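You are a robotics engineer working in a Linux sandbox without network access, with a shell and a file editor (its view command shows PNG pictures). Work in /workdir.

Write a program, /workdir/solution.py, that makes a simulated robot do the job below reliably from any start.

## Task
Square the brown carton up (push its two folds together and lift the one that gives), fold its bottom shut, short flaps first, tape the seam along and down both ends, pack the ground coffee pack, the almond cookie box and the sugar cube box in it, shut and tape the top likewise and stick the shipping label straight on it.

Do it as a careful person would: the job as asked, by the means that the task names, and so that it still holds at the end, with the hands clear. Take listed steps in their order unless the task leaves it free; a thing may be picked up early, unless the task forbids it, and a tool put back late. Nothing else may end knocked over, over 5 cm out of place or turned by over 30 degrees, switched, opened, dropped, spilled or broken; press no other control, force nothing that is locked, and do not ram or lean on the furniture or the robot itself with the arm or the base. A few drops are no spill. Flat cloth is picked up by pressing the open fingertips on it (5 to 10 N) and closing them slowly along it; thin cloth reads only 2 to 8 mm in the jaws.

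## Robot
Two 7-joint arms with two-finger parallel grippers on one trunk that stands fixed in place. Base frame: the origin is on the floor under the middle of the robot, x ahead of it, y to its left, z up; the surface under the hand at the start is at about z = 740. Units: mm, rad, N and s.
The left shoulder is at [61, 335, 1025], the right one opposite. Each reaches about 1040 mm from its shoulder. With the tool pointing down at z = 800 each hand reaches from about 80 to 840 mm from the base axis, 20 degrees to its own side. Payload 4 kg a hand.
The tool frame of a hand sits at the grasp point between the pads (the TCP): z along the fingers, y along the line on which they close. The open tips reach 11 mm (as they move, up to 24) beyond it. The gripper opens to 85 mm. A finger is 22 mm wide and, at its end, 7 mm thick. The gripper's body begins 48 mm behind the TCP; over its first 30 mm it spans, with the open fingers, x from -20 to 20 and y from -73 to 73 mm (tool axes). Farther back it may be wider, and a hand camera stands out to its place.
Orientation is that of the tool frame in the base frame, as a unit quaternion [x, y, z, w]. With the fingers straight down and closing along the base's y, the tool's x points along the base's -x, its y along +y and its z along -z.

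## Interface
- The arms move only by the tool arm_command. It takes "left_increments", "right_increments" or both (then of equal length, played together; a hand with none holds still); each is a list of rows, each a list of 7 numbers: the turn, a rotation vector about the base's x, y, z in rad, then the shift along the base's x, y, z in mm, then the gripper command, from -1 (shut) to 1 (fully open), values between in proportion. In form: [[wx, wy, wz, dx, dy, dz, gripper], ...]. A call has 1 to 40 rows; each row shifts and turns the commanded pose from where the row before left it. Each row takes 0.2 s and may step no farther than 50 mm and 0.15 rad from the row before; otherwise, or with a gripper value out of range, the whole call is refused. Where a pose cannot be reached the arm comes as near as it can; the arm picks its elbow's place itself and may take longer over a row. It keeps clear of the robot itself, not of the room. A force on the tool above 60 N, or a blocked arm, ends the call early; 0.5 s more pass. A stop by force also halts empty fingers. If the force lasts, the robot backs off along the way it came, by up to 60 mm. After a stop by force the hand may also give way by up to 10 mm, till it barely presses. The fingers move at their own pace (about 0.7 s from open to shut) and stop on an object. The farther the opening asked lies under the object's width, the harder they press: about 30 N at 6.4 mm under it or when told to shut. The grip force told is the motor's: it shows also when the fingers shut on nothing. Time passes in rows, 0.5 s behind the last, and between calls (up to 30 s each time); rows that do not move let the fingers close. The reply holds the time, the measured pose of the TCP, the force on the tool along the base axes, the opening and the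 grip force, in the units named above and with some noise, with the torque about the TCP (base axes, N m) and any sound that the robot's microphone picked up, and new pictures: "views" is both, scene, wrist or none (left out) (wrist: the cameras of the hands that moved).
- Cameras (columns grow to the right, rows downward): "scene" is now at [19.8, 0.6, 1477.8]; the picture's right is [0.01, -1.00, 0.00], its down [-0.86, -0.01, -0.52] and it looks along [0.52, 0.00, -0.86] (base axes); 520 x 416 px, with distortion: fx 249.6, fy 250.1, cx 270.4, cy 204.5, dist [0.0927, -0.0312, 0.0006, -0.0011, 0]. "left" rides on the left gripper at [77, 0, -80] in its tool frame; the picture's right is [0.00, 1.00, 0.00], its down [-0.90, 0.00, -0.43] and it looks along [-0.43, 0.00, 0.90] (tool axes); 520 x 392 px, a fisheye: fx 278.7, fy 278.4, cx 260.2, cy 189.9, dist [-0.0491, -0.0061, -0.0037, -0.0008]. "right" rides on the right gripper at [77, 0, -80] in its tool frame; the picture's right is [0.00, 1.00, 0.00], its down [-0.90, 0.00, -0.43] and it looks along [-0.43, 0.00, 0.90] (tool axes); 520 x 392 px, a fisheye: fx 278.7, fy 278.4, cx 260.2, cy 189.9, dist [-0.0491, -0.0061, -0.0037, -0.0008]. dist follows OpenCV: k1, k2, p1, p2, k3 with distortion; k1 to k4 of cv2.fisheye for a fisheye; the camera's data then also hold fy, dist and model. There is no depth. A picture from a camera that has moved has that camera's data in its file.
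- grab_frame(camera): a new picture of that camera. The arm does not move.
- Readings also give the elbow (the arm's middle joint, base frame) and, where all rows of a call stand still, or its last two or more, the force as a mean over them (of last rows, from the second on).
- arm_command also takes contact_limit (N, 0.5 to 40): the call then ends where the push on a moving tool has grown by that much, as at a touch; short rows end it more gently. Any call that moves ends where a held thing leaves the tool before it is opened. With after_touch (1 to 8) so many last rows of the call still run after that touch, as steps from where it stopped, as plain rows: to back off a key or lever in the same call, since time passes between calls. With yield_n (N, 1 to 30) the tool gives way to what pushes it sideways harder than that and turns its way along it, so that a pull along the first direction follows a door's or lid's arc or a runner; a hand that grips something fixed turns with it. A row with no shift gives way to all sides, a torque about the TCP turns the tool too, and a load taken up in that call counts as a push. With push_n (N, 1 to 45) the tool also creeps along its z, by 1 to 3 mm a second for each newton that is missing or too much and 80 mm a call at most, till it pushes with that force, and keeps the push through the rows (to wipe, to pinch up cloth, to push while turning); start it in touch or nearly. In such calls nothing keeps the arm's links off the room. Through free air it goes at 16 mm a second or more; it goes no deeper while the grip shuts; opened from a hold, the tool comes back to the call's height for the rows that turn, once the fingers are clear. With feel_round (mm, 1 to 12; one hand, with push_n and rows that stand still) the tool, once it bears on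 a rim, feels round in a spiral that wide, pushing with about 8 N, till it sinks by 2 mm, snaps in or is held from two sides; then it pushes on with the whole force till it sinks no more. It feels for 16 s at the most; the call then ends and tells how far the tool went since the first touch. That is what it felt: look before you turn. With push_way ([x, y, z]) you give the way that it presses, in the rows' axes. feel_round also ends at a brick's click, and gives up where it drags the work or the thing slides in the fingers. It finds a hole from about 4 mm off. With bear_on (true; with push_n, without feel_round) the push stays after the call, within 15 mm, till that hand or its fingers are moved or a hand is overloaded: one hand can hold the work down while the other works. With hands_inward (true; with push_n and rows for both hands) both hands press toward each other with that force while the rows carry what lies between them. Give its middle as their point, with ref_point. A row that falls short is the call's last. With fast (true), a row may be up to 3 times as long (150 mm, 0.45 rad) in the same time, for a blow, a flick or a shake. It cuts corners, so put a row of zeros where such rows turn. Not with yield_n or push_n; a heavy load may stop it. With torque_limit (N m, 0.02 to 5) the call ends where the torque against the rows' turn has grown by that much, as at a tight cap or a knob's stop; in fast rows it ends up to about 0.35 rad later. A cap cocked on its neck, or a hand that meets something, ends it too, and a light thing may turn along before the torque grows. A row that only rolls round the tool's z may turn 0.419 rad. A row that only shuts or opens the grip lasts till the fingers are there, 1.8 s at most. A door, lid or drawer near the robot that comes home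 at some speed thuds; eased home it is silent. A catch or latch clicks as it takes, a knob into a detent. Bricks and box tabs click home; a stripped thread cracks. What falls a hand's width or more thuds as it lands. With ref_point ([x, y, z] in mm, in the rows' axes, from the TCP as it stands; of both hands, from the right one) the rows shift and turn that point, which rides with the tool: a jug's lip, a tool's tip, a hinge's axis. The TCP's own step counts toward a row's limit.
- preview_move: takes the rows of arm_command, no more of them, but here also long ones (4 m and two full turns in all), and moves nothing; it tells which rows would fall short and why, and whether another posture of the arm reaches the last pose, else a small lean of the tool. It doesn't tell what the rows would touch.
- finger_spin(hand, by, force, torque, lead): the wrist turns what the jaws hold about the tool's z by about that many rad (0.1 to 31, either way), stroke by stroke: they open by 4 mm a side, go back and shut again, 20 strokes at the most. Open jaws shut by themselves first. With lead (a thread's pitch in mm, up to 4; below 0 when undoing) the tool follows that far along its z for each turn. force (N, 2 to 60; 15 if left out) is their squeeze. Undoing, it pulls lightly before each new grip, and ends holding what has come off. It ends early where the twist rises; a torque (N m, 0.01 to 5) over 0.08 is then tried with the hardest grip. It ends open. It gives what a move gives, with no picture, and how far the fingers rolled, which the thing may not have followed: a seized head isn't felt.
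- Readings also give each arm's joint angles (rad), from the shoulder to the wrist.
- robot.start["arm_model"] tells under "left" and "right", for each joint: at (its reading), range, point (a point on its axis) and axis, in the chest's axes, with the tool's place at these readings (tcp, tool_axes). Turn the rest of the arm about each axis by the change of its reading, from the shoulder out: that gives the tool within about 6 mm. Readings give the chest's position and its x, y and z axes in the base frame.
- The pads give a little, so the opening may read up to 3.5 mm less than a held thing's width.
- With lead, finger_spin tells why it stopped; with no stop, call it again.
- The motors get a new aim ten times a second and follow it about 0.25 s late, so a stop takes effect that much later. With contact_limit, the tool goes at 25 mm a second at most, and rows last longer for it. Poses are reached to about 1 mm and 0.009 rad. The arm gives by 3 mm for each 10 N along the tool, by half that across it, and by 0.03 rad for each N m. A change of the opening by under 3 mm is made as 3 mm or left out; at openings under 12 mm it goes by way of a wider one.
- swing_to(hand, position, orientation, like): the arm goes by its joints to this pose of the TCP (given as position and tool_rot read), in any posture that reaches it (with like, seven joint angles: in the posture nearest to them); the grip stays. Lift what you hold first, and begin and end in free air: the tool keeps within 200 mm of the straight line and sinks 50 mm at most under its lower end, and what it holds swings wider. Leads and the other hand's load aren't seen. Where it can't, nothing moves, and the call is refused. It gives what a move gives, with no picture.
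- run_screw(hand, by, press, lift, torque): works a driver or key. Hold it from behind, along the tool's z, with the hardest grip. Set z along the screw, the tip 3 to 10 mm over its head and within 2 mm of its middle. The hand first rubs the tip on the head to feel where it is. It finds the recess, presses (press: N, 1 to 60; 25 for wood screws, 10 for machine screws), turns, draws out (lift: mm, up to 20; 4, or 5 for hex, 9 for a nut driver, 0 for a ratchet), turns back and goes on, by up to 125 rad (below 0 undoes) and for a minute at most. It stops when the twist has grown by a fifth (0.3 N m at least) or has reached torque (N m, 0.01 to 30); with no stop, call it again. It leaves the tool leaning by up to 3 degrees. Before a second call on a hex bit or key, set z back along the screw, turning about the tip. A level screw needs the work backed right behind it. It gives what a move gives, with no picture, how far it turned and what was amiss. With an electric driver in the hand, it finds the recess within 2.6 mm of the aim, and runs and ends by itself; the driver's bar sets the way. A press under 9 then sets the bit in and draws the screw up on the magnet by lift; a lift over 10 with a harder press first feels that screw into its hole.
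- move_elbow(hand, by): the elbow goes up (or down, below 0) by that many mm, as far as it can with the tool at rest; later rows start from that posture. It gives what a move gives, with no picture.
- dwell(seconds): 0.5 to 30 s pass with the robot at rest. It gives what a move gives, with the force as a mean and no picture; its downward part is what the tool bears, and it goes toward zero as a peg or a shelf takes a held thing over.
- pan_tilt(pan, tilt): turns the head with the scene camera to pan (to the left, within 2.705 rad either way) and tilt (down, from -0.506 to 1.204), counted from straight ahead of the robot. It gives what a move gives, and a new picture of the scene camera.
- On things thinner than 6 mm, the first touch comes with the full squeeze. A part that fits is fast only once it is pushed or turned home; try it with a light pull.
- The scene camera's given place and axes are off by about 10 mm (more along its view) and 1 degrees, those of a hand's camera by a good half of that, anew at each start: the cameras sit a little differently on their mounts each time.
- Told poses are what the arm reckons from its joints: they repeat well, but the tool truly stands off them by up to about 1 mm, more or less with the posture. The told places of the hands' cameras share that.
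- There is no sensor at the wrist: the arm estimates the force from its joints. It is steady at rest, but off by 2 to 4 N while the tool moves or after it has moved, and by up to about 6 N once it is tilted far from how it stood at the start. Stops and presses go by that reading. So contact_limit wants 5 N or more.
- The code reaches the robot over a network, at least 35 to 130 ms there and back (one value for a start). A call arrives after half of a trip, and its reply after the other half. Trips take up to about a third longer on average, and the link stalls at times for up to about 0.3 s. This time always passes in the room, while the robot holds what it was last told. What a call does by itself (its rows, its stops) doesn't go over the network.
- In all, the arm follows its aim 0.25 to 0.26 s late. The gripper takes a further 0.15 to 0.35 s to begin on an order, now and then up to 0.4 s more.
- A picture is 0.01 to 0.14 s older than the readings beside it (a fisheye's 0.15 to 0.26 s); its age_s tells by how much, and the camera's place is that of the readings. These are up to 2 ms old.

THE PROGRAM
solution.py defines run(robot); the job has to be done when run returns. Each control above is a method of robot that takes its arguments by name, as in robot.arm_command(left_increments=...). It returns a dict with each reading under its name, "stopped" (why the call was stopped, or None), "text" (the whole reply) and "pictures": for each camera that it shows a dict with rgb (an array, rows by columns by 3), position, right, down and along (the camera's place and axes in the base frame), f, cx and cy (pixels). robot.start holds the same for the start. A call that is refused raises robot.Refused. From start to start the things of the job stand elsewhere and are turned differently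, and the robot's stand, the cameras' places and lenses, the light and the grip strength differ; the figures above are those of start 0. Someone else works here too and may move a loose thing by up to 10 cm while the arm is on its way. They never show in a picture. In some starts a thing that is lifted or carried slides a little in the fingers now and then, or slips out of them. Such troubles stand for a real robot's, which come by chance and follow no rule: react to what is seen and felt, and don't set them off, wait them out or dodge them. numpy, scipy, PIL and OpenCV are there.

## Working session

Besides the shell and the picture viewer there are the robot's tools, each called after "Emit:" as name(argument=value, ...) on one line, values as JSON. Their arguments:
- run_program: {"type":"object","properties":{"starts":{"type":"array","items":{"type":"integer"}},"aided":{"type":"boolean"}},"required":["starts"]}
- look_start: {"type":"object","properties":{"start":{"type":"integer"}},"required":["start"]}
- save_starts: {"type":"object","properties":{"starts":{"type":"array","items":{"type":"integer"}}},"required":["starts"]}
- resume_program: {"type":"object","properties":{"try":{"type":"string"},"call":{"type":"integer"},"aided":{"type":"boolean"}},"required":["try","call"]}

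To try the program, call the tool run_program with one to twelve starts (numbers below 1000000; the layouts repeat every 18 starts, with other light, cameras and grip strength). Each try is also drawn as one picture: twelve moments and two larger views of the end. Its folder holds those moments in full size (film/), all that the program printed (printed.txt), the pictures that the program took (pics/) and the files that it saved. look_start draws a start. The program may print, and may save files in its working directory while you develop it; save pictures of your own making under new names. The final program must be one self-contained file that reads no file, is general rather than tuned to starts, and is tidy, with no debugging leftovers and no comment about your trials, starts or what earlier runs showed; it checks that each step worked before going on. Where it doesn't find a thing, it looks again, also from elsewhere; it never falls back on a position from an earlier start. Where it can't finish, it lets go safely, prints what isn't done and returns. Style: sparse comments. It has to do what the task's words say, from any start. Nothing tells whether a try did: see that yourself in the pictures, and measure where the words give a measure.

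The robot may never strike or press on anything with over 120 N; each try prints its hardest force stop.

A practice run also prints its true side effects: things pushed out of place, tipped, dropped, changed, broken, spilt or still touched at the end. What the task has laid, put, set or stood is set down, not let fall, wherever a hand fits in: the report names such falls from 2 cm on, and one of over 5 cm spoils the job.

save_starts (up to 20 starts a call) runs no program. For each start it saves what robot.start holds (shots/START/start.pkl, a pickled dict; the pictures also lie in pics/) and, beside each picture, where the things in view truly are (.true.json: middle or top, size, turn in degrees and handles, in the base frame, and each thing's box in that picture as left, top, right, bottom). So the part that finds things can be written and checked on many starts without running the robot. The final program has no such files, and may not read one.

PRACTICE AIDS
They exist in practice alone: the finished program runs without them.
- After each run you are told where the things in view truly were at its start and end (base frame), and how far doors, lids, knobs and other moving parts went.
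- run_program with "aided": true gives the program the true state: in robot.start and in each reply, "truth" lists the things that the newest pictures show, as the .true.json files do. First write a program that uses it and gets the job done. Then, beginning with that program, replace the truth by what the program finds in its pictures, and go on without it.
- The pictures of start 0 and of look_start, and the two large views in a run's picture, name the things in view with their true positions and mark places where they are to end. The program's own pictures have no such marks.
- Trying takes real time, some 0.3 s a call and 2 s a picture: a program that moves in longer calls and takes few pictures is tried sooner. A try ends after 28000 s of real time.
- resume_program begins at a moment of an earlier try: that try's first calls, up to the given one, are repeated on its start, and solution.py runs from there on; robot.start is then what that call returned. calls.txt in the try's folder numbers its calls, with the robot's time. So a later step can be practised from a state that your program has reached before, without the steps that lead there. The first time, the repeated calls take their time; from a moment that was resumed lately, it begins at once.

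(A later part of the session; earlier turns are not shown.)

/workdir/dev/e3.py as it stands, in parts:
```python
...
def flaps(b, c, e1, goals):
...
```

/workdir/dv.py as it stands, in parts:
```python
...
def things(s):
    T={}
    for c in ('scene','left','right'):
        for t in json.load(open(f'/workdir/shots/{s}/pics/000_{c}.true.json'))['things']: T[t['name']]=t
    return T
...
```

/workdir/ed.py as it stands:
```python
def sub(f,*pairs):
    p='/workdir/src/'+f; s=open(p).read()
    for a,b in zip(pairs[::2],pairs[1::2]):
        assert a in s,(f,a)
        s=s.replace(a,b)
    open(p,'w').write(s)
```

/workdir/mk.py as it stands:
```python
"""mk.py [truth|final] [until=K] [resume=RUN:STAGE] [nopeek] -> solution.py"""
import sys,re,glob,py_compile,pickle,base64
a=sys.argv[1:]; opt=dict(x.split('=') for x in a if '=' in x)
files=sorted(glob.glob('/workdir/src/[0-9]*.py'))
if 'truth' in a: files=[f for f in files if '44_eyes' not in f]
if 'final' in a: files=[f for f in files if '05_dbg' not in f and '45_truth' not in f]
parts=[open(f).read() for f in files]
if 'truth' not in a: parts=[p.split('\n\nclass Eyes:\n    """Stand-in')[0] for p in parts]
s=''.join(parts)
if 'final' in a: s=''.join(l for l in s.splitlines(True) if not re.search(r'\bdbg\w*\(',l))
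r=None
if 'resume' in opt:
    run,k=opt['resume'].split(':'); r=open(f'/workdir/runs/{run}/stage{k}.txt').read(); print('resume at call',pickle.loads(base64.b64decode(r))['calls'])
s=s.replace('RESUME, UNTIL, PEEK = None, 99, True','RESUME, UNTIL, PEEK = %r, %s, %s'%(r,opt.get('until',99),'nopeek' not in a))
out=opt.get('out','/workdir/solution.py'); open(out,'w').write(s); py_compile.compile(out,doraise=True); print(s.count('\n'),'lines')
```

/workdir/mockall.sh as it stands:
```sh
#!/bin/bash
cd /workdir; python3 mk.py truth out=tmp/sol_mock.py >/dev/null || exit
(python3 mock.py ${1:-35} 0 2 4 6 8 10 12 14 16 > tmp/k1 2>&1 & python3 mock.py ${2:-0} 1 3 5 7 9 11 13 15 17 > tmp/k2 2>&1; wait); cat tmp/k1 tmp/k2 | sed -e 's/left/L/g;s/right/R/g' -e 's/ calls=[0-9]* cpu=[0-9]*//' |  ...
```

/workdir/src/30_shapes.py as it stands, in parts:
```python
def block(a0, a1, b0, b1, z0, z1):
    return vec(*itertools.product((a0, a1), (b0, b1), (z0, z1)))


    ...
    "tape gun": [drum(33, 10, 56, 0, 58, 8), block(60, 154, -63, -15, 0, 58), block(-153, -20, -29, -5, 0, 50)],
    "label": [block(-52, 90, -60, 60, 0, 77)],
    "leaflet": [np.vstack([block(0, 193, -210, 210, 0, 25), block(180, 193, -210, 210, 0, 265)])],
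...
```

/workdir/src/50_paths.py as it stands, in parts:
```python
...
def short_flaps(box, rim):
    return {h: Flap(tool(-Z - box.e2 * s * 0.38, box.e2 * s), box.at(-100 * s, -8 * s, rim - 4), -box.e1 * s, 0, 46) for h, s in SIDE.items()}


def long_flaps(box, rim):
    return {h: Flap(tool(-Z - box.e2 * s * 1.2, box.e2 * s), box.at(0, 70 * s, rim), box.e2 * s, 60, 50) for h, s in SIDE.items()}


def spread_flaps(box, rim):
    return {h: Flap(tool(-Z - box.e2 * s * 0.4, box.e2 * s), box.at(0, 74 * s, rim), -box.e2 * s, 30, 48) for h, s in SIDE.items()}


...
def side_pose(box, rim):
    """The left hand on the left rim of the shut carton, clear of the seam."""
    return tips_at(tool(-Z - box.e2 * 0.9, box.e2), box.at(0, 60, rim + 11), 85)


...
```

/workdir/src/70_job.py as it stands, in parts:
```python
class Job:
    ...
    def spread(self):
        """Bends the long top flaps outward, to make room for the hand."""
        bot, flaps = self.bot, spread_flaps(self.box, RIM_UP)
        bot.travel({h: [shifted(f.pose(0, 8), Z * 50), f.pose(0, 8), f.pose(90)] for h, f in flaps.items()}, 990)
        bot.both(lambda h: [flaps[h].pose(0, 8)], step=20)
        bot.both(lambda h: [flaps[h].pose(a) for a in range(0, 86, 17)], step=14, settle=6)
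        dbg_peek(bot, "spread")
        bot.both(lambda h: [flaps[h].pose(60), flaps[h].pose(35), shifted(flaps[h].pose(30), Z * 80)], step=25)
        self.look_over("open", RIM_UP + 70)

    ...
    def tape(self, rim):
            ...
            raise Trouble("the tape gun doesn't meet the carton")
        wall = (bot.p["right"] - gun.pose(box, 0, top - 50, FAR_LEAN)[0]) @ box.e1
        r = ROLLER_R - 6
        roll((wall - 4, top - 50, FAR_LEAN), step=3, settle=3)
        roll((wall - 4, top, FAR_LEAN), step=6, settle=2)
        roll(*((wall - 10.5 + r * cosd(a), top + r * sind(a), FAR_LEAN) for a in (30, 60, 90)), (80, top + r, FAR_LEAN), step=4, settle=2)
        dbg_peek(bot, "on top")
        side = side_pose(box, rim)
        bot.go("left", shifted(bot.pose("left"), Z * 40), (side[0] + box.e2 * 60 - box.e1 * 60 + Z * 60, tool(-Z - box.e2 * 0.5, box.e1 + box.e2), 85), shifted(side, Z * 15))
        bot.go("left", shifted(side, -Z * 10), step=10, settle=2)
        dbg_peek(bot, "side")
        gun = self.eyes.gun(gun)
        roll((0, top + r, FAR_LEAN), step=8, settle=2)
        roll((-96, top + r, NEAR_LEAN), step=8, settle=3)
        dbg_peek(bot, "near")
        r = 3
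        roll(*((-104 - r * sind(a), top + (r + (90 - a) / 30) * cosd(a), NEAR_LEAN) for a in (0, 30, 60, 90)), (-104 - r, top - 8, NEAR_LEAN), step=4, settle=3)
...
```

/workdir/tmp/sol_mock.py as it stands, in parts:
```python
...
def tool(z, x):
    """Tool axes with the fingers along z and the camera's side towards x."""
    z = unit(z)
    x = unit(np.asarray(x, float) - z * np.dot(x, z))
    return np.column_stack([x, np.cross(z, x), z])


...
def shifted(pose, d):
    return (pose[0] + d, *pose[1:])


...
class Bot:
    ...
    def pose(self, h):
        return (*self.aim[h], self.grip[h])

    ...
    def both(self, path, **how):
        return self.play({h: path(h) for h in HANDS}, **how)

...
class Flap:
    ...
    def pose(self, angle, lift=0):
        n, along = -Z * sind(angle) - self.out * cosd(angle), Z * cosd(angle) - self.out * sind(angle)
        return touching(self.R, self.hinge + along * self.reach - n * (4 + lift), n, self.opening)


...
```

View /workdir/tmp/a.png

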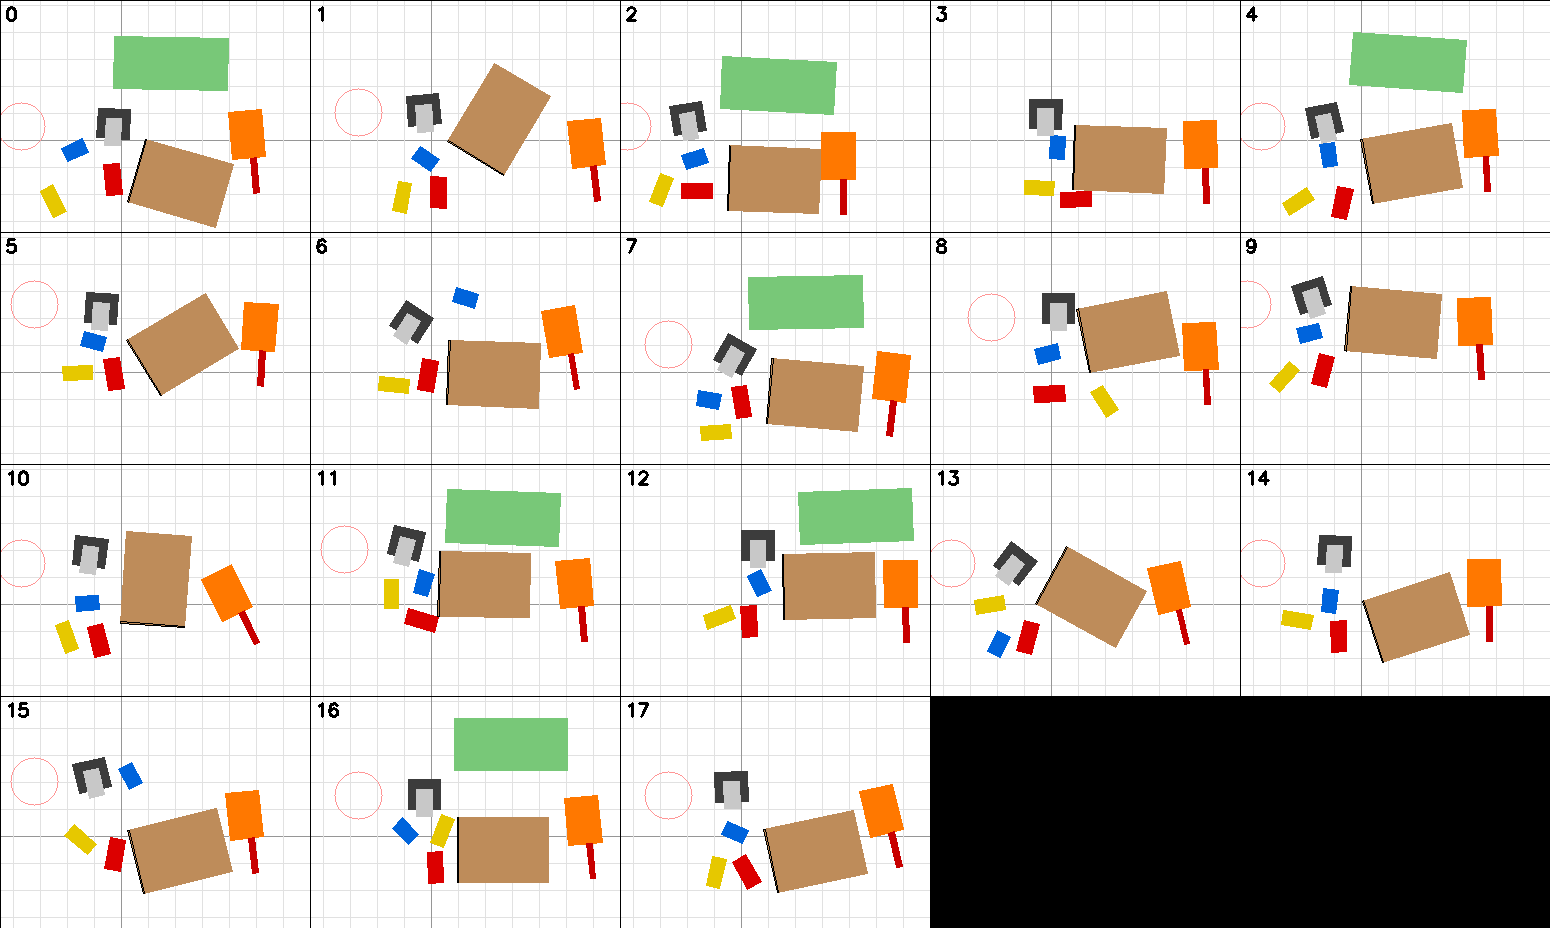

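```bash
cd /workdir && cat ed.py && python3 - <<'E'
from ed import sub
sub('50_paths.py','tool(-Z - box.e2 * s * 0.38, box.e2 * s)','tool(-Z - box.e2 * s * 0.38, -box.e2)',
 'tool(-Z - box.e2 * s * 1.2, box.e2 * s)','tool(-Z - box.e2 * s * 1.2, -box.e2)',
 'tool(-Z - box.e2 * s * 0.4, box.e2 * s)','tool(-Z - box.e2 * s * 0.4, -box.e2)',
 'tool(-Z - box.e2 * 0.9, box.e2)','tool(-Z - box.e2 * 0.9, -box.e2)')
sub('70_job.py','tool(-Z - box.e2 * 0.5, box.e1 + box.e2)','tool(-Z - box.e2 * 0.5, box.e1 - box.e2)')
sub('30_shapes.py','"label": [block(-52, 90, -60, 60, 0, 77)]','"label": [block(-24, 90, -57, 57, 0, 77), block(-51, 0, -30, 30, 70, 77)]')
E
./mockall.sh; python3 -c "
import dv
T=dv.things(5)
for k in ('label feeder','shipping label'): print(T[k])"
```

```text
def sub(f,*pairs):
    p='/workdir/src/'+f; s=open(p).read()
    for a,b in zip(pairs[::2],pairs[1::2]):
        assert a in s,(f,a)
        s=s.replace(a,b)
    open(p,'w').write(s)
start 0 t=468 stanR2 carrL!2 stanR1 retuR0 spreL1 pickL2 labeL!2 
     carry:956 R limit [6] 0; stand:964 R UNR [6] -7; stand:964 R limit [6] 0
start 2 t=480 survL3 slidL1 stanR2 stanR1 carrL2 labeL!2 
     carry:956 L limit [4] 0; stand:964 R UNR [6] -10; stand:964 R limit [6] 0; pick:1109 L label -2; shut:999 L UNR [4] -118
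start 4 t=464 carrL1 carrR1 spreL1 pickL2 pickL1 
     spread:980 hands 10; label:1155 L UNR [4] -33; label:1155 L UNR [5] -61; label:1158 L UNR [5] -5; label:1158 L limit [5] 0
start 6 t=474 survR3 carrL1 tapeR0 carrR1 spreL1 pickL1 packL2 labeL!3 
     pick:1105 L UNR [4 6] -499; pick:1105 L leaflet -57; pick:1108 L UNR [4 6] -471; pick:1108 L leaflet -69; pick:1109 L UNR [4 6] -510
start 8 t=466 carrL1 carrR1 carrL1 spreL!2 labeL!3 
     slide:889 L almond cookie box -5; slide:890 L almond cookie box 2; shut:999 L limit [4] 0; shut:999 L UNR [4] -11
start 10 t=466 carrL2 carrL1 spreL!2 labeL!3 
start 12 t=473 survR3 stanR1 carrL1 carrR1 spreL2 pickL1 labeL!2 
     spread:980 hands 10
start 14 t=455 carrL1 carrR1 spreL1 labeL2 labeL!2 
start 16 t=470 survR3 carrL2 carrR1 carrL0 spreL1 pickL1 labeL!2 
     spread:980 hands 10
start 1 t=490 survR3 stanR1 carrL2 carrR0 tapeR2 retuR1 carrL1 spreL!2 tapeR1 retuR1 labeL!2 
start 3 t=479 carrL1 carrR2 tapeR2 retuR1 carrL1 carrR1 spreL!2 tapeR1 retuR0 labeL!2 
start 5 t=471 shutL!3 tapeR1 retuR1 carrL1 spreL2 pickL1 tapeR1 retuR1 labeL1 
     spread:980 hands 10; pick:1108 L label -2; pick:1109 L label -8
start 7 t=479 survR3 carrL2 carrR1 tapeR2 retuR1 carrL1 spreL!2 tapeR0 labeL!3 
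start 9 t=441 tapeR1 retuR1 pickL1 tapeR1 
     pick:1109 L label 1
start 11 t=470 carrL1 tapeR2 retuR1 carrL1 carrR1 spreL!2 tapeR1 retuR0 labeL!3 
start 13 t=451 stanR2 tapeR2 retuR1 carrL1 spreL!2 tapeR1 
     label:1149 L UNR [6] -29; label:1150 L limit [6] 0
start 15 t=476 carrL1 carrR1 tapeR1 retuR1 carrL1 carrR1 spreL!2 packL3 tapeR1 labeL!2 
     square:913 R tape gun 4; square:920 R tape gun 4; pick:1105 L UNR [4] -111; pick:1105 L UNR [4 6] -316; pick:1105 L UNR [4 7] -72
start 17 t=485 survR3 carrL1 carrR1 tapeR2 retuR1 carrL1 carrR1 spreL!2 tapeR1 retuR1 labeL!2 
{'name': 'label feeder', 'centre': [736.0, 75.0, 777.0], 'size': [120.0, 110.0, 75.0], 'yaw': -94.0, 'tilt': 0, 'foot_top_z': [740.0, 815.0], 'box': [418, 218, 496, 283]}
{'name': 'shipping label', 'centre': [706.0, 77.0, 815.0], 'size': [58.0, 100.0, 0.0], 'yaw': -94.0, 'tilt': 0, 'foot_top_z': [814.0, 816.0], 'box': [453, 231, 495, 283]}
```

```bash
cd /workdir && python3 - <<'E'
from ed import sub
sub('30_shapes.py','block(-24, 90, -57, 57, 0, 77)','block(-25, 86, -60, 60, 0, 77)')
sub('70_job.py','''[shifted(f.pose(0, 8), Z * 50), f.pose(0, 8), f.pose(90)] for h, f in flaps.items()}, 990)
        bot.both(lambda h: [flaps[h].pose(0, 8)], step=20)''','''[shifted(f.pose(0, 8), Z * 60 - f.out * 50), f.pose(0, 8), f.pose(90)] for h, f in flaps.items()}, 990)
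        bot.both(lambda h: [shifted(flaps[h].pose(0, 8), Z * 50), flaps[h].pose(0, 8)], step=20)''')
E
python3 mk.py truth
```

```text
1200 lines
```

Emit:
run_program(starts=[14,9,22], aided=true)

```text
start 14: the program ran to its end; ended at 64 s after 37 calls; force stops 0; side effects: none; picture: runs/022_start14/film.png
truly, at the start (base frame, mm): brown carton middle [429.0, -135.0, 742.0], turned -72.0 degrees; ground coffee pack middle [381.0, 84.0, 760.0], turned 1.0 degrees; brown carton inside top [387.0, -149.0, 813.0], turned -72.0 degrees; almond cookie box middle [442.0, 238.0, 759.0], turned -100.0 degrees; sugar cube box middle [512.0, 117.0, 755.0], turned 173.0 degrees; shipping label middle [668.0, 101.0, 815.0], turned -93.0 degrees; brown carton back wall middle [473.0, -268.0, 751.0], turned to 178.0 degrees (shut 90.0, open 0.0); brown carton back top flap middle [555.0, -241.0, 751.0], turned to 0.0 degrees (shut 90.0, open 0.0); brown carton back bottom flap middle [391.0, -295.0, 751.0], turned to 0.0 degrees (shut 90.0, open 0.0); label feeder middle [698.0, 99.0, 777.0], turned -93.0 degrees; brown carton front top flap middle [511.0, -108.0, 742.0], turned to 0.0 degrees (shut 90.0, open 0.0); brown carton left wall middle [420.0, -107.0, 748.0], turned to 2.0 degrees (shut 90.0, open 0.0); brown carton left top flap middle [498.0, -81.0, 748.0], turned to 0.0 degrees (shut 90.0, open 0.0); brown carton front bottom flap middle [347.0, -163.0, 742.0], turned to 0.0 degrees (shut 90.0, open 0.0); brown carton left bottom flap middle [341.0, -133.0, 748.0], turned to 0.0 degrees (shut 90.0, open 0.0); red tape gun middle [515.0, -456.0, 769.0], turned 1.0 degrees
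truly, at the end (base frame, mm): brown carton middle [472.0, -349.0, 869.0], turned 110.0 degrees; ground coffee pack middle [381.0, 84.0, 760.0], turned 1.0 degrees; almond cookie box middle [442.0, 238.0, 759.0], turned -100.0 degrees; sugar cube box middle [512.0, 117.0, 755.0], turned 173.0 degrees; shipping label middle [668.0, 101.0, 815.0], turned -93.0 degrees; brown carton front bottom flap middle [391.0, -378.0, 869.0], turned to 0.1 degrees (shut 90.0, open 0.0); brown carton front top flap middle [553.0, -319.0, 869.0], turned to 0.1 degrees (shut 90.0, open 0.0); brown carton left wall middle [495.0, -413.0, 804.0], turned to 61.5 degrees (shut 90.0, open 0.0); brown carton right wall middle [426.0, -221.0, 806.0], turned to 61.5 degrees (shut 90.0, open 0.0); brown carton left bottom flap middle [417.0, -441.0, 804.0], turned to 0.0 degrees (shut 90.0, open 0.0); brown carton left top flap middle [573.0, -385.0, 804.0], turned to 0.1 degrees (shut 90.0, open 0.0); brown carton right bottom flap middle [349.0, -250.0, 806.0], turned to 1.0 degrees (shut 90.0, open 0.0); brown carton right top flap middle [504.0, -194.0, 806.0], turned to 0.1 degrees (shut 90.0, open 0.0); brown carton back wall middle [450.0, -286.0, 742.0], turned to 118.5 degrees (shut 90.0, open 0.0); red tape gun middle [515.0, -456.0, 769.0], turned 1.0 degrees; brown carton back bottom flap middle [368.0, -315.0, 743.0], turned to 1.3 degrees (shut 90.0, open 0.0)
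truly, parts that move: brown carton back wall turns from 90 (shut) to 0 (open) degrees: 178 at the start, 80.4 to 178 on the way, 118.5 at the end; brown carton back top flap turns from 90 (shut) to 0 (open) degrees: 0 at the start, 0 to 0.8 on the way, 0.8 at the end; brown carton back bottom flap turns from 90 (shut) to 0 (open) degrees: 0 at the start, 0 to 1.3 on the way, 1.3 at the end; brown carton front top flap turns from 90 (shut) to 0 (open) degrees: 0 at the start, 0 to 0.1 on the way, 0.1 at the end; brown carton left wall turns from 90 (shut) to 0 (open) degrees: 2 at the start, 2 to 99.6 on the way, 61.5 at the end; brown carton left top flap turns from 90 (shut) to 0 (open) degrees: 0 at the start, 0 to 0.1 on the way, 0.1 at the end; brown carton front bottom flap turns from 90 (shut) to 0 (open) degrees: 0 at the start, 0 to 0.1 on the way, 0.1 at the end; brown carton left bottom flap turns from 90 (shut) to 0 (open) degrees: 0 at the start, 0 to 0 on the way, 0 at the end
Stopped: a pose is out of reach. Not done: standing it bottom up, folding the bottom, taping the bottom, turning the carton over, opening the top, packing, folding the top, taping the top, labelling.

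start 9: the program ran to its end; ended at 68 s after 37 calls; force stops 0; side effects: none; picture: runs/022_start9/film.png
truly, at the start (base frame, mm): ground coffee pack middle [507.0, 143.0, 760.0], turned -14.0 degrees; brown carton inside top [646.0, -44.0, 813.0], turned -95.0 degrees; almond cookie box middle [483.0, 286.0, 759.0], turned -43.0 degrees; sugar cube box middle [645.0, 192.0, 755.0], turned 104.0 degrees; shipping label middle [757.0, 175.0, 815.0], turned -72.0 degrees; brown carton back bottom flap middle [592.0, -179.0, 751.0], turned to 0.0 degrees (shut 90.0, open 0.0); brown carton front bottom flap middle [604.0, -40.0, 742.0], turned to 0.0 degrees (shut 90.0, open 0.0); brown carton left bottom flap middle [611.0, -10.0, 748.0], turned to 0.0 degrees (shut 90.0, open 0.0); label feeder middle [785.0, 185.0, 777.0], turned -72.0 degrees; brown carton back wall middle [678.0, -187.0, 751.0], turned to 178.0 degrees (shut 90.0, open 0.0); brown carton left wall middle [693.0, -18.0, 748.0], turned to 2.0 degrees (shut 90.0, open 0.0); red napkin middle [753.0, 421.0, 748.0], its own corners [[722.0, 548.0, 741.0], [791.0, 366.0, 754.0], [769.0, 468.0, 755.0], [880.0, 415.0, 749.0]], 36% lying open
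truly, at the end (base frame, mm): brown carton middle [667.0, -289.0, 873.0], turned 90.0 degrees; ground coffee pack middle [507.0, 143.0, 760.0], turned -14.0 degrees; almond cookie box middle [483.0, 286.0, 759.0], turned -43.0 degrees; sugar cube box middle [645.0, 192.0, 755.0], turned 104.0 degrees; shipping label middle [757.0, 175.0, 815.0], turned -72.0 degrees; brown carton front bottom flap middle [581.0, -289.0, 873.0], turned to 0.2 degrees (shut 90.0, open 0.0); brown carton front top flap middle [754.0, -289.0, 873.0], turned to 0.1 degrees (shut 90.0, open 0.0); brown carton right wall middle [667.0, -158.0, 808.0], turned to 65.5 degrees (shut 90.0, open 0.0); brown carton right bottom flap middle [584.0, -159.0, 808.0], turned to 0.1 degrees (shut 90.0, open 0.0); brown carton left wall middle [668.0, -362.0, 806.0], turned to 65.5 degrees (shut 90.0, open 0.0); brown carton right top flap middle [749.0, -158.0, 808.0], turned to 0.1 degrees (shut 90.0, open 0.0); brown carton left bottom flap middle [585.0, -362.0, 806.0], turned to -0.0 degrees (shut 90.0, open 0.0); brown carton left top flap middle [750.0, -361.0, 806.0], turned to -0.0 degrees (shut 90.0, open 0.0); red tape gun middle [624.0, -422.0, 769.0], turned 2.0 degrees; brown carton back wall middle [667.0, -231.0, 742.0], turned to 114.5 degrees (shut 90.0, open 0.0); brown carton back bottom flap middle [581.0, -231.0, 742.0], turned to 0.0 degrees (shut 90.0, open 0.0)
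truly, parts that move: brown carton back bottom flap turns from 90 (shut) to 0 (open) degrees: 0 at the start, 0 to 0 on the way, 0 at the end; brown carton front bottom flap turns from 90 (shut) to 0 (open) degrees: 0 at the start, 0 to 0.2 on the way, 0.2 at the end; brown carton left bottom flap turns from 90 (shut) to 0 (open) degrees: 0 at the start, 0 to 0 on the way, -0 at the end; brown carton back wall turns from 90 (shut) to 0 (open) degrees: 178 at the start, 79.4 to 178 on the way, 114.5 at the end; brown carton left wall turns from 90 (shut) to 0 (open) degrees: 2 at the start, 2 to 100.6 on the way, 65.5 at the end; brown carton back top flap turns from 90 (shut) to 0 (open) degrees: 0 at the start, 0 to 0 on the way, 0 at the end; brown carton right wall turns from 90 (shut) to 0 (open) degrees: 2 at the start, 2 to 100.6 on the way, 65.5 at the end; brown carton left top flap turns from 90 (shut) to 0 (open) degrees: 0 at the start, 0 to 0 on the way, -0 at the end
Stopped: a pose is out of reach. Not done: standing it bottom up, folding the bottom, taping the bottom, turning the carton over, opening the top, packing, folding the top, taping the top, labelling.

start 22: the program ran to its end; ended at 91 s after 47 calls; force stops 0; side effects: coffee carton back is still touched; coffee carton left is still touched; picture: runs/022_start22/film.png
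truly, at the start (base frame, mm): brown carton middle [401.0, -117.0, 742.0], turned -80.0 degrees; ground coffee pack middle [268.0, 71.0, 760.0], turned 168.0 degrees; brown carton inside top [357.0, -125.0, 813.0], turned -80.0 degrees; almond cookie box middle [273.0, 234.0, 759.0], turned 123.0 degrees; sugar cube box middle [446.0, 121.0, 755.0], turned -172.0 degrees; shipping label middle [545.0, 132.0, 815.0], turned -78.0 degrees; label feeder middle [574.0, 138.0, 777.0], turned -78.0 degrees; red napkin middle [552.0, 371.0, 748.0], its own corners [[522.0, 498.0, 741.0], [591.0, 316.0, 754.0], [569.0, 418.0, 755.0], [680.0, 365.0, 749.0]], 36% lying open; brown carton left wall middle [396.0, -87.0, 748.0], turned to 2.0 degrees (shut 90.0, open 0.0); brown carton left top flap middle [477.0, -73.0, 748.0], turned to 0.0 degrees (shut 90.0, open 0.0); brown carton front top flap middle [486.0, -101.0, 742.0], turned to 0.0 degrees (shut 90.0, open 0.0); brown carton back wall middle [426.0, -254.0, 751.0], turned to 178.0 degrees (shut 90.0, open 0.0); brown carton back top flap middle [511.0, -239.0, 751.0], turned to 0.0 degrees (shut 90.0, open 0.0); brown carton left bottom flap middle [315.0, -102.0, 748.0], turned to 0.0 degrees (shut 90.0, open 0.0); brown carton front bottom flap middle [316.0, -132.0, 742.0], turned to 0.0 degrees (shut 90.0, open 0.0); brown carton back bottom flap middle [341.0, -270.0, 751.0], turned to 0.0 degrees (shut 90.0, open 0.0)
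truly, at the end (base frame, mm): brown carton middle [408.0, -111.0, 742.0], turned -84.0 degrees; ground coffee pack middle [268.0, 71.0, 760.0], turned 168.0 degrees; brown carton inside top [363.0, -116.0, 813.0], turned -84.0 degrees; almond cookie box middle [273.0, 234.0, 759.0], turned 123.0 degrees; sugar cube box middle [446.0, 121.0, 755.0], turned -172.0 degrees; shipping label middle [545.0, 132.0, 815.0], turned -78.0 degrees; brown carton back wall middle [418.0, -211.0, 843.0], turned to 136.0 degrees (shut 90.0, open 0.0); brown carton right wall middle [424.0, -262.0, 791.0], turned to 44.0 degrees (shut 90.0, open 0.0); brown carton left wall middle [402.0, -60.0, 794.0], turned to 44.0 degrees (shut 90.0, open 0.0); brown carton back top flap middle [504.0, -202.0, 843.0], turned to -0.0 degrees (shut 90.0, open 0.0); brown carton back bottom flap middle [333.0, -220.0, 843.0], turned to -0.0 degrees (shut 90.0, open 0.0); brown carton right top flap middle [506.0, -253.0, 791.0], turned to 0.1 degrees (shut 90.0, open 0.0); brown carton right bottom flap middle [342.0, -270.0, 791.0], turned to 0.1 degrees (shut 90.0, open 0.0); brown carton left top flap middle [484.0, -51.0, 794.0], turned to 0.1 degrees (shut 90.0, open 0.0); brown carton left bottom flap middle [320.0, -69.0, 794.0], turned to 0.1 degrees (shut 90.0, open 0.0); brown carton front top flap middle [494.0, -102.0, 742.0], turned to 0.0 degrees (shut 90.0, open 0.0)
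truly, parts that move: brown carton left wall turns from 90 (shut) to 0 (open) degrees: 2 at the start, 2 to 98.5 on the way, 44 at the end; brown carton left top flap turns from 90 (shut) to 0 (open) degrees: 0 at the start, 0 to 0.1 on the way, 0.1 at the end; brown carton front top flap turns from 90 (shut) to 0 (open) degrees: 0 at the start, 0 to 0 on the way, 0 at the end; brown carton back wall turns from 90 (shut) to 0 (open) degrees: 178 at the start, 81.5 to 178 on the way, 136 at the end; brown carton back top flap turns from 90 (shut) to 0 (open) degrees: 0 at the start, 0 to 0 on the way, -0 at the end; brown carton left bottom flap turns from 90 (shut) to 0 (open) degrees: 0 at the start, 0 to 0.1 on the way, 0.1 at the end; brown carton front bottom flap turns from 90 (shut) to 0 (open) degrees: 0 at the start, 0 to 0.1 on the way, 0 at the end; brown carton back bottom flap turns from 90 (shut) to 0 (open) degrees: 0 at the start, 0 to 0 on the way, -0 at the end
Stopped: the hands don't hold the carton. Not done: standing it bottom up, folding the bottom, taping the bottom, turning the carton over, opening the top, packing, folding the top, taping the top, labelling.
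```

```bash
cd /workdir; cat lg; for s in 14 9 22; do grep -v '^        q' runs/022_start$s/log.txt | cut -c1-170 | tail -n +8; echo; done | head -120
```

```text
#!/bin/bash
# lg RUN_start FROM TO : compact log
grep -v "^        q" runs/$1/log.txt | sed -e 's/stopped in //' -e 's/the force on the tool changed by as muc[a-z]*/touch/' -e 's/ \(bb\|bt\|fb\|ft\|lb\|lt\|rb\|rt\)=-\?[01]\b//g' | sed -n "${2:-1},${3:-400}p" | cut -c1-${4:-150}
#12 slide:887 t=14 |l 442,-112,789 F-0,1,2 w0 |r 460,-291,790 F-0,1,0 w0
#13 slide:888 t=16 |l 441,-112,774 F-0,2,9 w0 |r 460,-290,776 F-3,1,13 w0
#14 slide:889 t=18 |l 441,-93,774 F2,-1,6 w0 |r 426,-272,776 F5,-3,12 w0
#15 slide:890 t=19 |l 440,-92,874 F1,0,0 w0 |r 420,-271,874 F0,1,-1 w0
   try 423 -112 -84 cost 1 ease 0.50
#19 square:909 t=24 |l 411,7,848 F0,-0,0 w50 |r 451,-370,849 F0,2,1 w50
#23 square:912 t=25 |l 411,7,827 F1,1,-0 w50 |r 450,-371,825 F-0,2,1 w50
#24 square:913 t=28 |l 411,6,764 F0,1,2 w50 |r 451,-371,764 F1,2,0 w50
#25 square:913 t=30 |l 412,-2,764 F1,1,2 w50 |r 449,-362,764 F0,1,-0 w50 STOP row 5 (left hand): touch as was asked; the c
#26 square:920 t=38 |l 421,-83,957 F1,0,10 w50 |r 457,-423,954 F2,3,-1 w50
   T open c=423,-83,842 yaw=96.0 tilt=100 bb=-0 bt=-0 bw=80 fb=0 ft=0 lb=0 lt=0 lw=100 rw=100
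#28 square:922 t=41 |l 429,-166,912 F1,0,-1 w50 |r 457,-423,954 F2,3,-0 w50
#30 square:924 t=56 |l 415,-34,1004 F-1,-0,1 w50 |r 457,-423,954 F2,3,-0 w50
== 2 standing it bottom up  call 30 t=56 box 424 -117 6.0
#31 stand:960 t=60 |l 430,151,1004 F0,-1,-1 w85 |r 388,-121,1090 F-1,1,0 w85
   T lying c=472,-349,869 yaw=110.0 tilt=180 bb=1 bt=1 bw=118 fb=0 ft=0 lw=62 rb=1 rt=0 rw=62
   box off by [  40.9 -305.5] 13.9
   try 470 -210 19 cost 0 ease 0.39
   posture left -0.13 -> 0.13 [ 0.18  1.26 -1.2   1.89  0.24 -0.84 -0.61]
   posture right -1.00 -> -1.00 None
#34 carry:941 t=64 |l 429,152,1090 F-0,-1,0 w85 |r 466,-332,1060 F2,5,-0 w60
   SHORT right hand : row 9 (row 9: joint 1, 6 at its end (1 is at the shoulder); short by 40.0 mm and 0.14 rad)
FAILED a pose is out of reach | run:1195 stand:962 carry:941 travel:436 play:399
   T failed c=472,-349,869 yaw=110.0 tilt=180 bb=1 bw=118 fb=0 ft=0 lb=0 lt=0 lw=62 rb=1 rt=0 rw=62
   T failed c=472,-349,869 yaw=110.0 tilt=180 bb=1 bw=118 fb=0 ft=0 lb=0 lt=0 lw=62 rb=1 rt=0 rw=62
   T failed c=472,-349,869 yaw=110.0 tilt=180 bb=1 bw=118 fb=0 ft=0 lb=0 lt=0 lw=62 rb=1 rt=0 rw=62

#12 slide:887 t=15 |l 683,-24,791 F-0,-0,-1 w0 |r 680,-208,789 F0,-1,1 w0
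#13 slide:888 t=16 |l 684,-25,775 F-1,-0,4 w0 |r 681,-208,776 F-3,-2,10 w0
#14 slide:889 t=18 |l 660,-8,774 F0,-1,5 w0 |r 672,-189,776 F3,-2,6 w0
#15 slide:890 t=20 |l 659,-7,875 F-0,0,1 w0 |r 668,-187,875 F0,1,-0 w0
   try 664 -28 -90 cost 0 ease 0.50
#19 square:909 t=25 |l 664,91,849 F-0,0,1 w50 |r 664,-289,848 F-1,-0,-1 w50
#23 square:912 t=26 |l 664,91,827 F-1,-0,1 w50 |r 664,-288,826 F-1,1,2 w50
#24 square:913 t=29 |l 663,92,764 F-0,-1,0 w50 |r 663,-288,762 F-1,-0,-1 w50
#25 square:913 t=31 |l 664,83,764 F0,1,0 w50 |r 664,-279,762 F-1,-1,0 w50 STOP row 5 (left hand): touch as was asked; the c
#26 square:920 t=39 |l 664,2,957 F-0,-1,7 w51 |r 663,-340,955 F0,0,1 w50
   T open c=668,4,842 yaw=90.0 tilt=101 bb=-0 bt=-0 bw=79 fb=0 ft=0 lb=0 lt=0 lw=101 rw=101
#28 square:922 t=41 |l 663,-82,912 F1,-1,0 w50 |r 663,-340,954 F0,0,1 w50 heard=thud
#30 square:924 t=57 |l 664,50,1004 F0,-2,-1 w50 |r 663,-340,954 F0,0,1 w50
== 2 standing it bottom up  call 30 t=57 box 664 -33 0.0
#31 stand:960 t=60 |l 430,238,1004 F-1,0,1 w85 |r 628,-33,1090 F-1,-0,1 w85
   T lying c=667,-289,873 yaw=90.0 tilt=180 bb=0 bt=0 bw=114 fb=0 ft=0 lb=-0 lw=66 rb=0 rt=0 rw=66
   box off by [   3.1 -328.2] 0.0
   try 610 -90 17 cost 149 ease -1.00
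   try 610 -120 14 cost 198 ease -1.00
   try 590 -90 19 cost 219 ease -1.00
   try 610 -150 11 cost 257 ease -1.00
   try 590 -120 16 cost 268 ease -1.00
   try 570 -90 21 cost 289 ease -1.00
   try 610 -180 8 cost 317 ease -1.00
   try 570 -120 18 cost 338 ease -1.00
   try 580 -150 14 cost 352 ease -1.00
   try 590 -170 11 cost 359 ease -1.00
   try 550 -90 23 cost 359 ease -1.00
   try 610 -210 5 cost 379 ease -1.00
   try 550 -120 20 cost 408 ease -1.00
   try 590 -200 8 cost 421 ease -1.00
   posture right -1.00 -> -1.00 None
#34 carry:941 t=68 |l 647,-185,1030 F2,-4,0 w60 |r 663,-442,1037 F1,2,1 w60
   SHORT right hand : row 12 (row 12: joint 6 at its end (1 is at the shoulder); short by 18.0 mm and 0.07 rad)
FAILED a pose is out of reach | run:1195 stand:962 carry:941 travel:434 play:399
   T failed c=667,-289,873 yaw=90.0 tilt=180 bb=0 bw=114 fb=0 ft=0 lb=-0 lt=-0 lw=66 rb=0 rt=0 rw=66
   T failed c=667,-289,873 yaw=90.0 tilt=180 bb=0 bt=0 bw=114 fb=0 ft=0 lb=-0 lw=66 rb=0 rt=0 rw=66
   T failed c=667,-289,873 yaw=90.0 tilt=180 bb=0 bw=114 fb=0 ft=0 lb=-0 lt=-0 lw=66 rb=0 rt=0 rw=66

#10 slide:884 t=15 |l 410,-96,874 F-0,1,-0 w0 |r 416,-275,875 F-2,-1,3 w0
#14 slide:887 t=17 |l 410,-97,790 F0,1,1 w0 |r 416,-276,789 F-1,0,3 w0
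#15 slide:888 t=18 |l 411,-95,774 F-0,1,8 w0 |r 417,-276,775 F-2,-1,18 w0
#16 slide:889 t=20 |l 418,-68,774 F-0,-3,5 w0 |r 412,-249,775 F2,-7,16 w0
#17 slide:890 t=22 |l 417,-65,875 F0,-0,-1 w0 |r 409,-246,874 F-1,1,2 w0
   try 406 -86 -84 cost 1 ease 0.50
#21 square:909 t=27 |l 394,32,848 F0,-1,0 w50 |r 434,-345,849 F0,-0,1 w50
#25 square:912 t=28 |l 394,32,826 F1,0,-1 w50 |r 433,-344,826 F0,0,2 w50
#26 square:913 t=31 |l 393,31,763 F-2,0,-0 w50 |r 433,-345,762 F1,-0,2 w50
#27 square:913 t=33 |l 395,24,764 F0,0,-0 w50 |r 432,-336,764 F-0,-0,1 w50 STOP row 5 (right hand): touch as was asked; the 
#28 square:920 t=41 |l 403,-59,957 F-0,-1,11 w52 |r 439,-398,954 F-2,0,0 w50
   T open c=404,-61,843 yaw=96.0 tilt=98 bb=-0 bt=-0 bw=82 fb=0 ft=0 lb=0 lt=0 lw=98 rb=0 rw=98
#30 square:922 t=43 |l 410,-122,926 F-2,0,0 w50 |r 439,-398,954 F-2,-0,1 w50 STOP row 6 (left hand): the held thing left the tool; the commanded pose is
#31 square:922 t=44 |l 411,-140,911 F-1,1,-1 w50 |r 439,-398,954 F-2,0,0 w50
#33 square:924 t=60 |l 398,-9,1004 F-2,1,-0 w50 |r 439,-398,954 F-1,-1,1 w50
== 2 standing it bottom up  call 33 t=60 box 406 -92 6.0
#34 stand:960 t=64 |l 430,178,1004 F-1,0,-0 w85 |r 371,-96,1090 F-1,1,2 w85
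   T lying c=412,-137,742 yaw=-84.0 tilt=0 bb=-0 bt=-0 bw=134 fb=-0 lb=0 lt=0 lw=46 rb=0 rw=46
   box off by [   1.3 -117.6] 0.3
   try 470 -210 19 cost 0 ease 0.39
   posture left -0.19 -> 0.40 [ 0.51  0.73  0.3   2.28 -2.    1.69  1.35]
   posture right -1.00 -> 0.46 [-1.25  1.32 -1.2   1.56 -0.31  1.47  0.36]
#37 carry:941 t=68 |l 405,-72,1031 F-2,1,-2 w60 |r 371,-96,1090 F-0,0,3 w85
#38 carry:941 t=78 |l 405,-72,1030 F-0,1,-2 w60 |r 371,-96,1090 F-0,1,3 w85
#39 carry:941 t=82 |l 405,-71,1030 F-2,2,-1 w60 |r 435,-345,1090 F0,1,5 w85
#40 carry:941 t=84 |l 404,-71,956 F-2,1,-0 w60 |r 436,-346,956 F-0,1,2 w60
#41 carry:942 t=85 |l 408,-95,896 F-1,1,-1 w60 |r 432,-323,896 F1,1,2 w60
#42 carry:945 t=88 |l 410,-122,896 F-2,0,-1 w60 |r 430,-295,896 F2,0,3 w60
   squeeze 0.7 at -6
#43 carry:945 t=89 |l 411,-126,896 F-2,-0,0 w60 |r 430,-291,896 F2,-0,2 w60
   squeeze 0.4 at -10
#44 carry:945 t=90 |l 412,-129,896 F-3,3,1 w60 |r 429,-288,896 F2,-2,3 w61
   squeeze 2.9 at -14
FAILED the hands don't hold the carton | run:1195 stand:962 carry:951
   T failed c=408,-111,742 yaw=-84.0 tilt=0 bb=-0 bt=-0 bw=136 fb=0 ft=0 lb=0 lt=0 lw=44 rb=0
   T failed c=408,-111,742 yaw=-84.0 tilt=0 bb=-0 bt=-0 bw=136 fb=0 ft=0 lb=0 lt=0 lw=44 rb=0
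   T failed c=408,-111,742 yaw=-84.0 tilt=0 bb=-0 bt=-0 bw=136 ft=0 lb=0 lt=0 lw=44 rb=0 rt=0 rw=44
```

```bash
cd /workdir && ls runs/022_start22/film runs/022_start22/pics | head -60 | tr '\n' ' '; grep -n "overbend\|132\|bend" dev/e*.py | head -20; grep -v '^        q' runs/016_start22/log.txt | cut -c1-200 | sed -n 1,40p
```

```text
runs/022_start22/film: 00_0s.png 01_6s.png 02_11s.png 03_22s.png 04_27s.png 05_33s.png 06_41s.png 07_57s.png 08_65s.png 09_83s.png 10_89s.png 11_91s.png  runs/022_start22/pics: 000_left.json 000_left.png 000_right.json 000_right.png 000_scene.json 000_scene.png 003_left.json 003_left.png 004_right.json 004_right.png 005_scene.json 005_scene.png 007_left.json 007_left.png 008_right.json 008_right.png 011_left.json 011_left.png 013_left.json 013_left.png 014_right.json 014_right.png 015_scene.json 015_scene.png 021_left.json 021_left.png 022_right.json 022_right.png 023_scene.json 023_scene.png 025_left.json 025_left.png 026_right.json 026_right.png 027_scene.json 027_scene.png 034_scene.json 034_scene.png 042_right.json 042_right.png 043_scene.json 043_scene.png 055_scene.json 055_scene.png 056_left.json dev/e1.py:68:    c = vec(545, 132, 815)
dev/e2.py:92:    c = vec(545, 132, 815)
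dev/e3.py:127:    over, hold, z0, goals = [(132, 0, 3, (90, 125)), (132, 15, 3, (110,)), (134, 0, 3, (135,))][v % 3]
down t=5.0 |l 380,-0,764 F0.0,0.1,1.6 w50 |r 446,-372,764 F-0.7,-0.4,2.2 w50
touch t=6.6 STOP:stopped in row 4 (right hand): the force on the tool changed by as muc |l 382,-8,764 F0.9,0.7,0.3 w50 |r 444,-364,764 F-1.9,-1.0,1.8 w50
open t=12.0 |l 393,-74,961 F-1.1,2.3,7.7 w58 |r 425,-250,764 F2.5,-2.4,2.0 w50
   T  c=397,-93,842 yaw=-81.0 tilt=84 bb=0 bt=-0 bw=84 fb=-0 ft=-0 lb=0 lt=-0 lw=96 rb=-0 rw=96
open t=15.4 |l 402,-129,961 F-1.2,-1.1,9.1 w50 |r 453,-410,894 F0.4,2.7,1.1 w50
   T  c=402,-121,842 yaw=100.0 tilt=100 bb=0 bt=-0 bw=80 fb=-0 ft=-0 lb=0 lt=-0 lw=100 rw=100
over t=18.6 |l 417,-213,916 F0.1,-0.5,2.7 w49 |r 463,-469,954 F0.1,0.1,2.9 w50
   T  c=410,-156,820 yaw=100.0 tilt=132 bb=0 bt=-0 bw=48 fb=-0 ft=-0 lb=0 lt=-0 lw=132 rb=0
back t=35.3 STOP:stopped in row 3 (left hand): the held thing left the tool; the comman |l 414,-192,930 F0.0,0.3,0.3 w49 |r 463,-469,954 F0.1,0.1,2.7 w50
   T  c=408,-145,827 yaw=100.0 tilt=125 bb=0 bt=-0 bw=55 fb=-0 ft=-0 lb=0 lt=0 lw=125 rb=0
let go t=36.9 |l 413,-192,980 F-0.3,-0.9,0.0 w49 |r 463,-469,954 F0.0,-0.1,2.8 w50
   T  c=398,-83,843 yaw=-80.0 tilt=87 bb=0 bt=-0 bw=93 fb=-0 ft=-0 lb=0 lt=0 lw=87 rw=87
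   T  c=398,-82,843 yaw=-80.0 tilt=87 bb=0 bt=-0 bw=93 fb=-0 ft=-0 lb=0 lt=0 lw=87 rw=87
   T  c=398,-82,843 yaw=-80.0 tilt=87 bb=0 bt=-0 bw=93 fb=-0 ft=-0 lb=0 lt=0 lw=87 rw=87
tube [ 410.99958884 -158.66895     740.        ] 86.7
   ready left -1.00 0.21 [ 0.14  0.91  0.    2.42 -1.88  1.63  1.74]
   ready right 0.57 0.57 None
ready t=52.9 |l 385,-13,975 F-2.0,-0.2,-1.4 w60 |r 434,-294,976 F-0.5,1.8,2.2 w60
pre clamp t=54.3 |l 389,-34,865 F-3.2,0.1,-1.3 w60 |r 431,-275,865 F1.7,0.8,4.2 w60
   T  c=398,-82,843 yaw=-80.0 tilt=87 bb=0 bt=-0 bw=93 fb=-0 ft=-0 lb=0 lt=0 lw=87 rb=0 rw=87
near t=56.0 |l 391,-50,865 F-2.9,1.3,0.0 w60 |r 431,-269,865 F0.7,0.0,2.8 w60
   T  c=398,-82,843 yaw=-80.0 tilt=87 bb=0 bt=-0 bw=93 fb=-0 ft=-0 lb=0 lt=0 lw=87 rb=0 rw=87
near t=57.4 |l 394,-57,865 F-1.9,0.8,-0.9 w60 |r 428,-260,865 F0.5,0.8,0.5 w60
   T  c=398,-82,843 yaw=-80.0 tilt=87 bb=0 bt=-0 bw=93 fb=-0 ft=-0 lb=0 lt=0 lw=87 rb=0 rw=87
near t=59.0 |l 394,-63,865 F-2.1,0.3,-1.5 w60 |r 428,-255,865 F0.0,0.6,0.1 w60
   T  c=398,-86,843 yaw=-80.0 tilt=87 bb=0 bt=-0 bw=93 fb=-0 ft=-0 lb=0 lt=0 lw=87 rb=0 rw=87
clamped t=61.0 |l 396,-69,864 F-6.6,12.3,0.1 w62 |r 428,-250,865 F2.2,-12.0,2.2 w62
   T  c=399,-88,843 yaw=-110.0 tilt=90 bb=0 bt=-0 bw=90 fb=-0 ft=-0 lb=0 lt=0 lw=90 rb=0 rw=90
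turned t=66.2 |l 476,-94,926 F-4.1,10.1,-0.4 w60 |r 526,-278,927 F0.1,-7.7,2.4 w60
   T  c=462,-121,914 yaw=-165.0 tilt=90 bb=0 bt=-0 bw=90 fb=-0 ft=-0 lb=0 lt=0 lw=90 rb=0 rw=90
low t=68.2 |l 477,-94,879 F-3.5,8.9,-1.4 w60 |r 525,-278,882 F0.1,-7.8,3.9 w60
set t=69.8 |l 478,-94,873 F-3.6,10.9,3.4 w61 |r 526,-278,873 F-1.0,-8.4,7.8 w61
   T  c=463,-122,861 yaw=-165.0 tilt=90 bb=0 bt=0 bw=91 fb=-0 ft=1 lb=0 lt=0 lw=89 rb=0 rw=89
free t=71.2 STOP:stopped in row 3 (left hand): the held thing left the tool; the comman |l 465,-54,897 F-1.1,1.2,-1.0 w59 |r 536,-316,896 F-0.9,2.0,3.1 w59
   T  c=462,-121,861 yaw=-165.0 tilt=90 bb=0 bt=-0 bw=91 fb=-0 ft=1 lb=0 lw=89 rb=0 rw=89
[('back bottom flap', [498.0, -260.0, 912.0]), ('front bottom flap', [462.0, -121.0, 912.0]), ('left bottom flap', [579.0, -164.0, 908.0]), ('right bottom flap', [382.0, -217.0, 908.0])]
swung t=80.2 |l 416,52,1031 F-0.4,0.1,0.0 w59 |r 536,-316,896 F-0.9,0.1,3.5 w59
swung t=83.5 |l 416,52,1031 F0.4,0.2,-0.7 w59 |r 506,-287,1061 F-0.5,-0.2,0.5 w59
pre short t=85.4 |l 416,51,1031 F-0.2,0.1,-0.9 w59 |r 601,-158,990 F1.2,1.2,0.3 w0
short 110 t=89.4 |l 415,52,1032 F-0.3,-0.1,-0.7 w59 |r 541,-170,964 F0.8,0.1,60.9 w0
```

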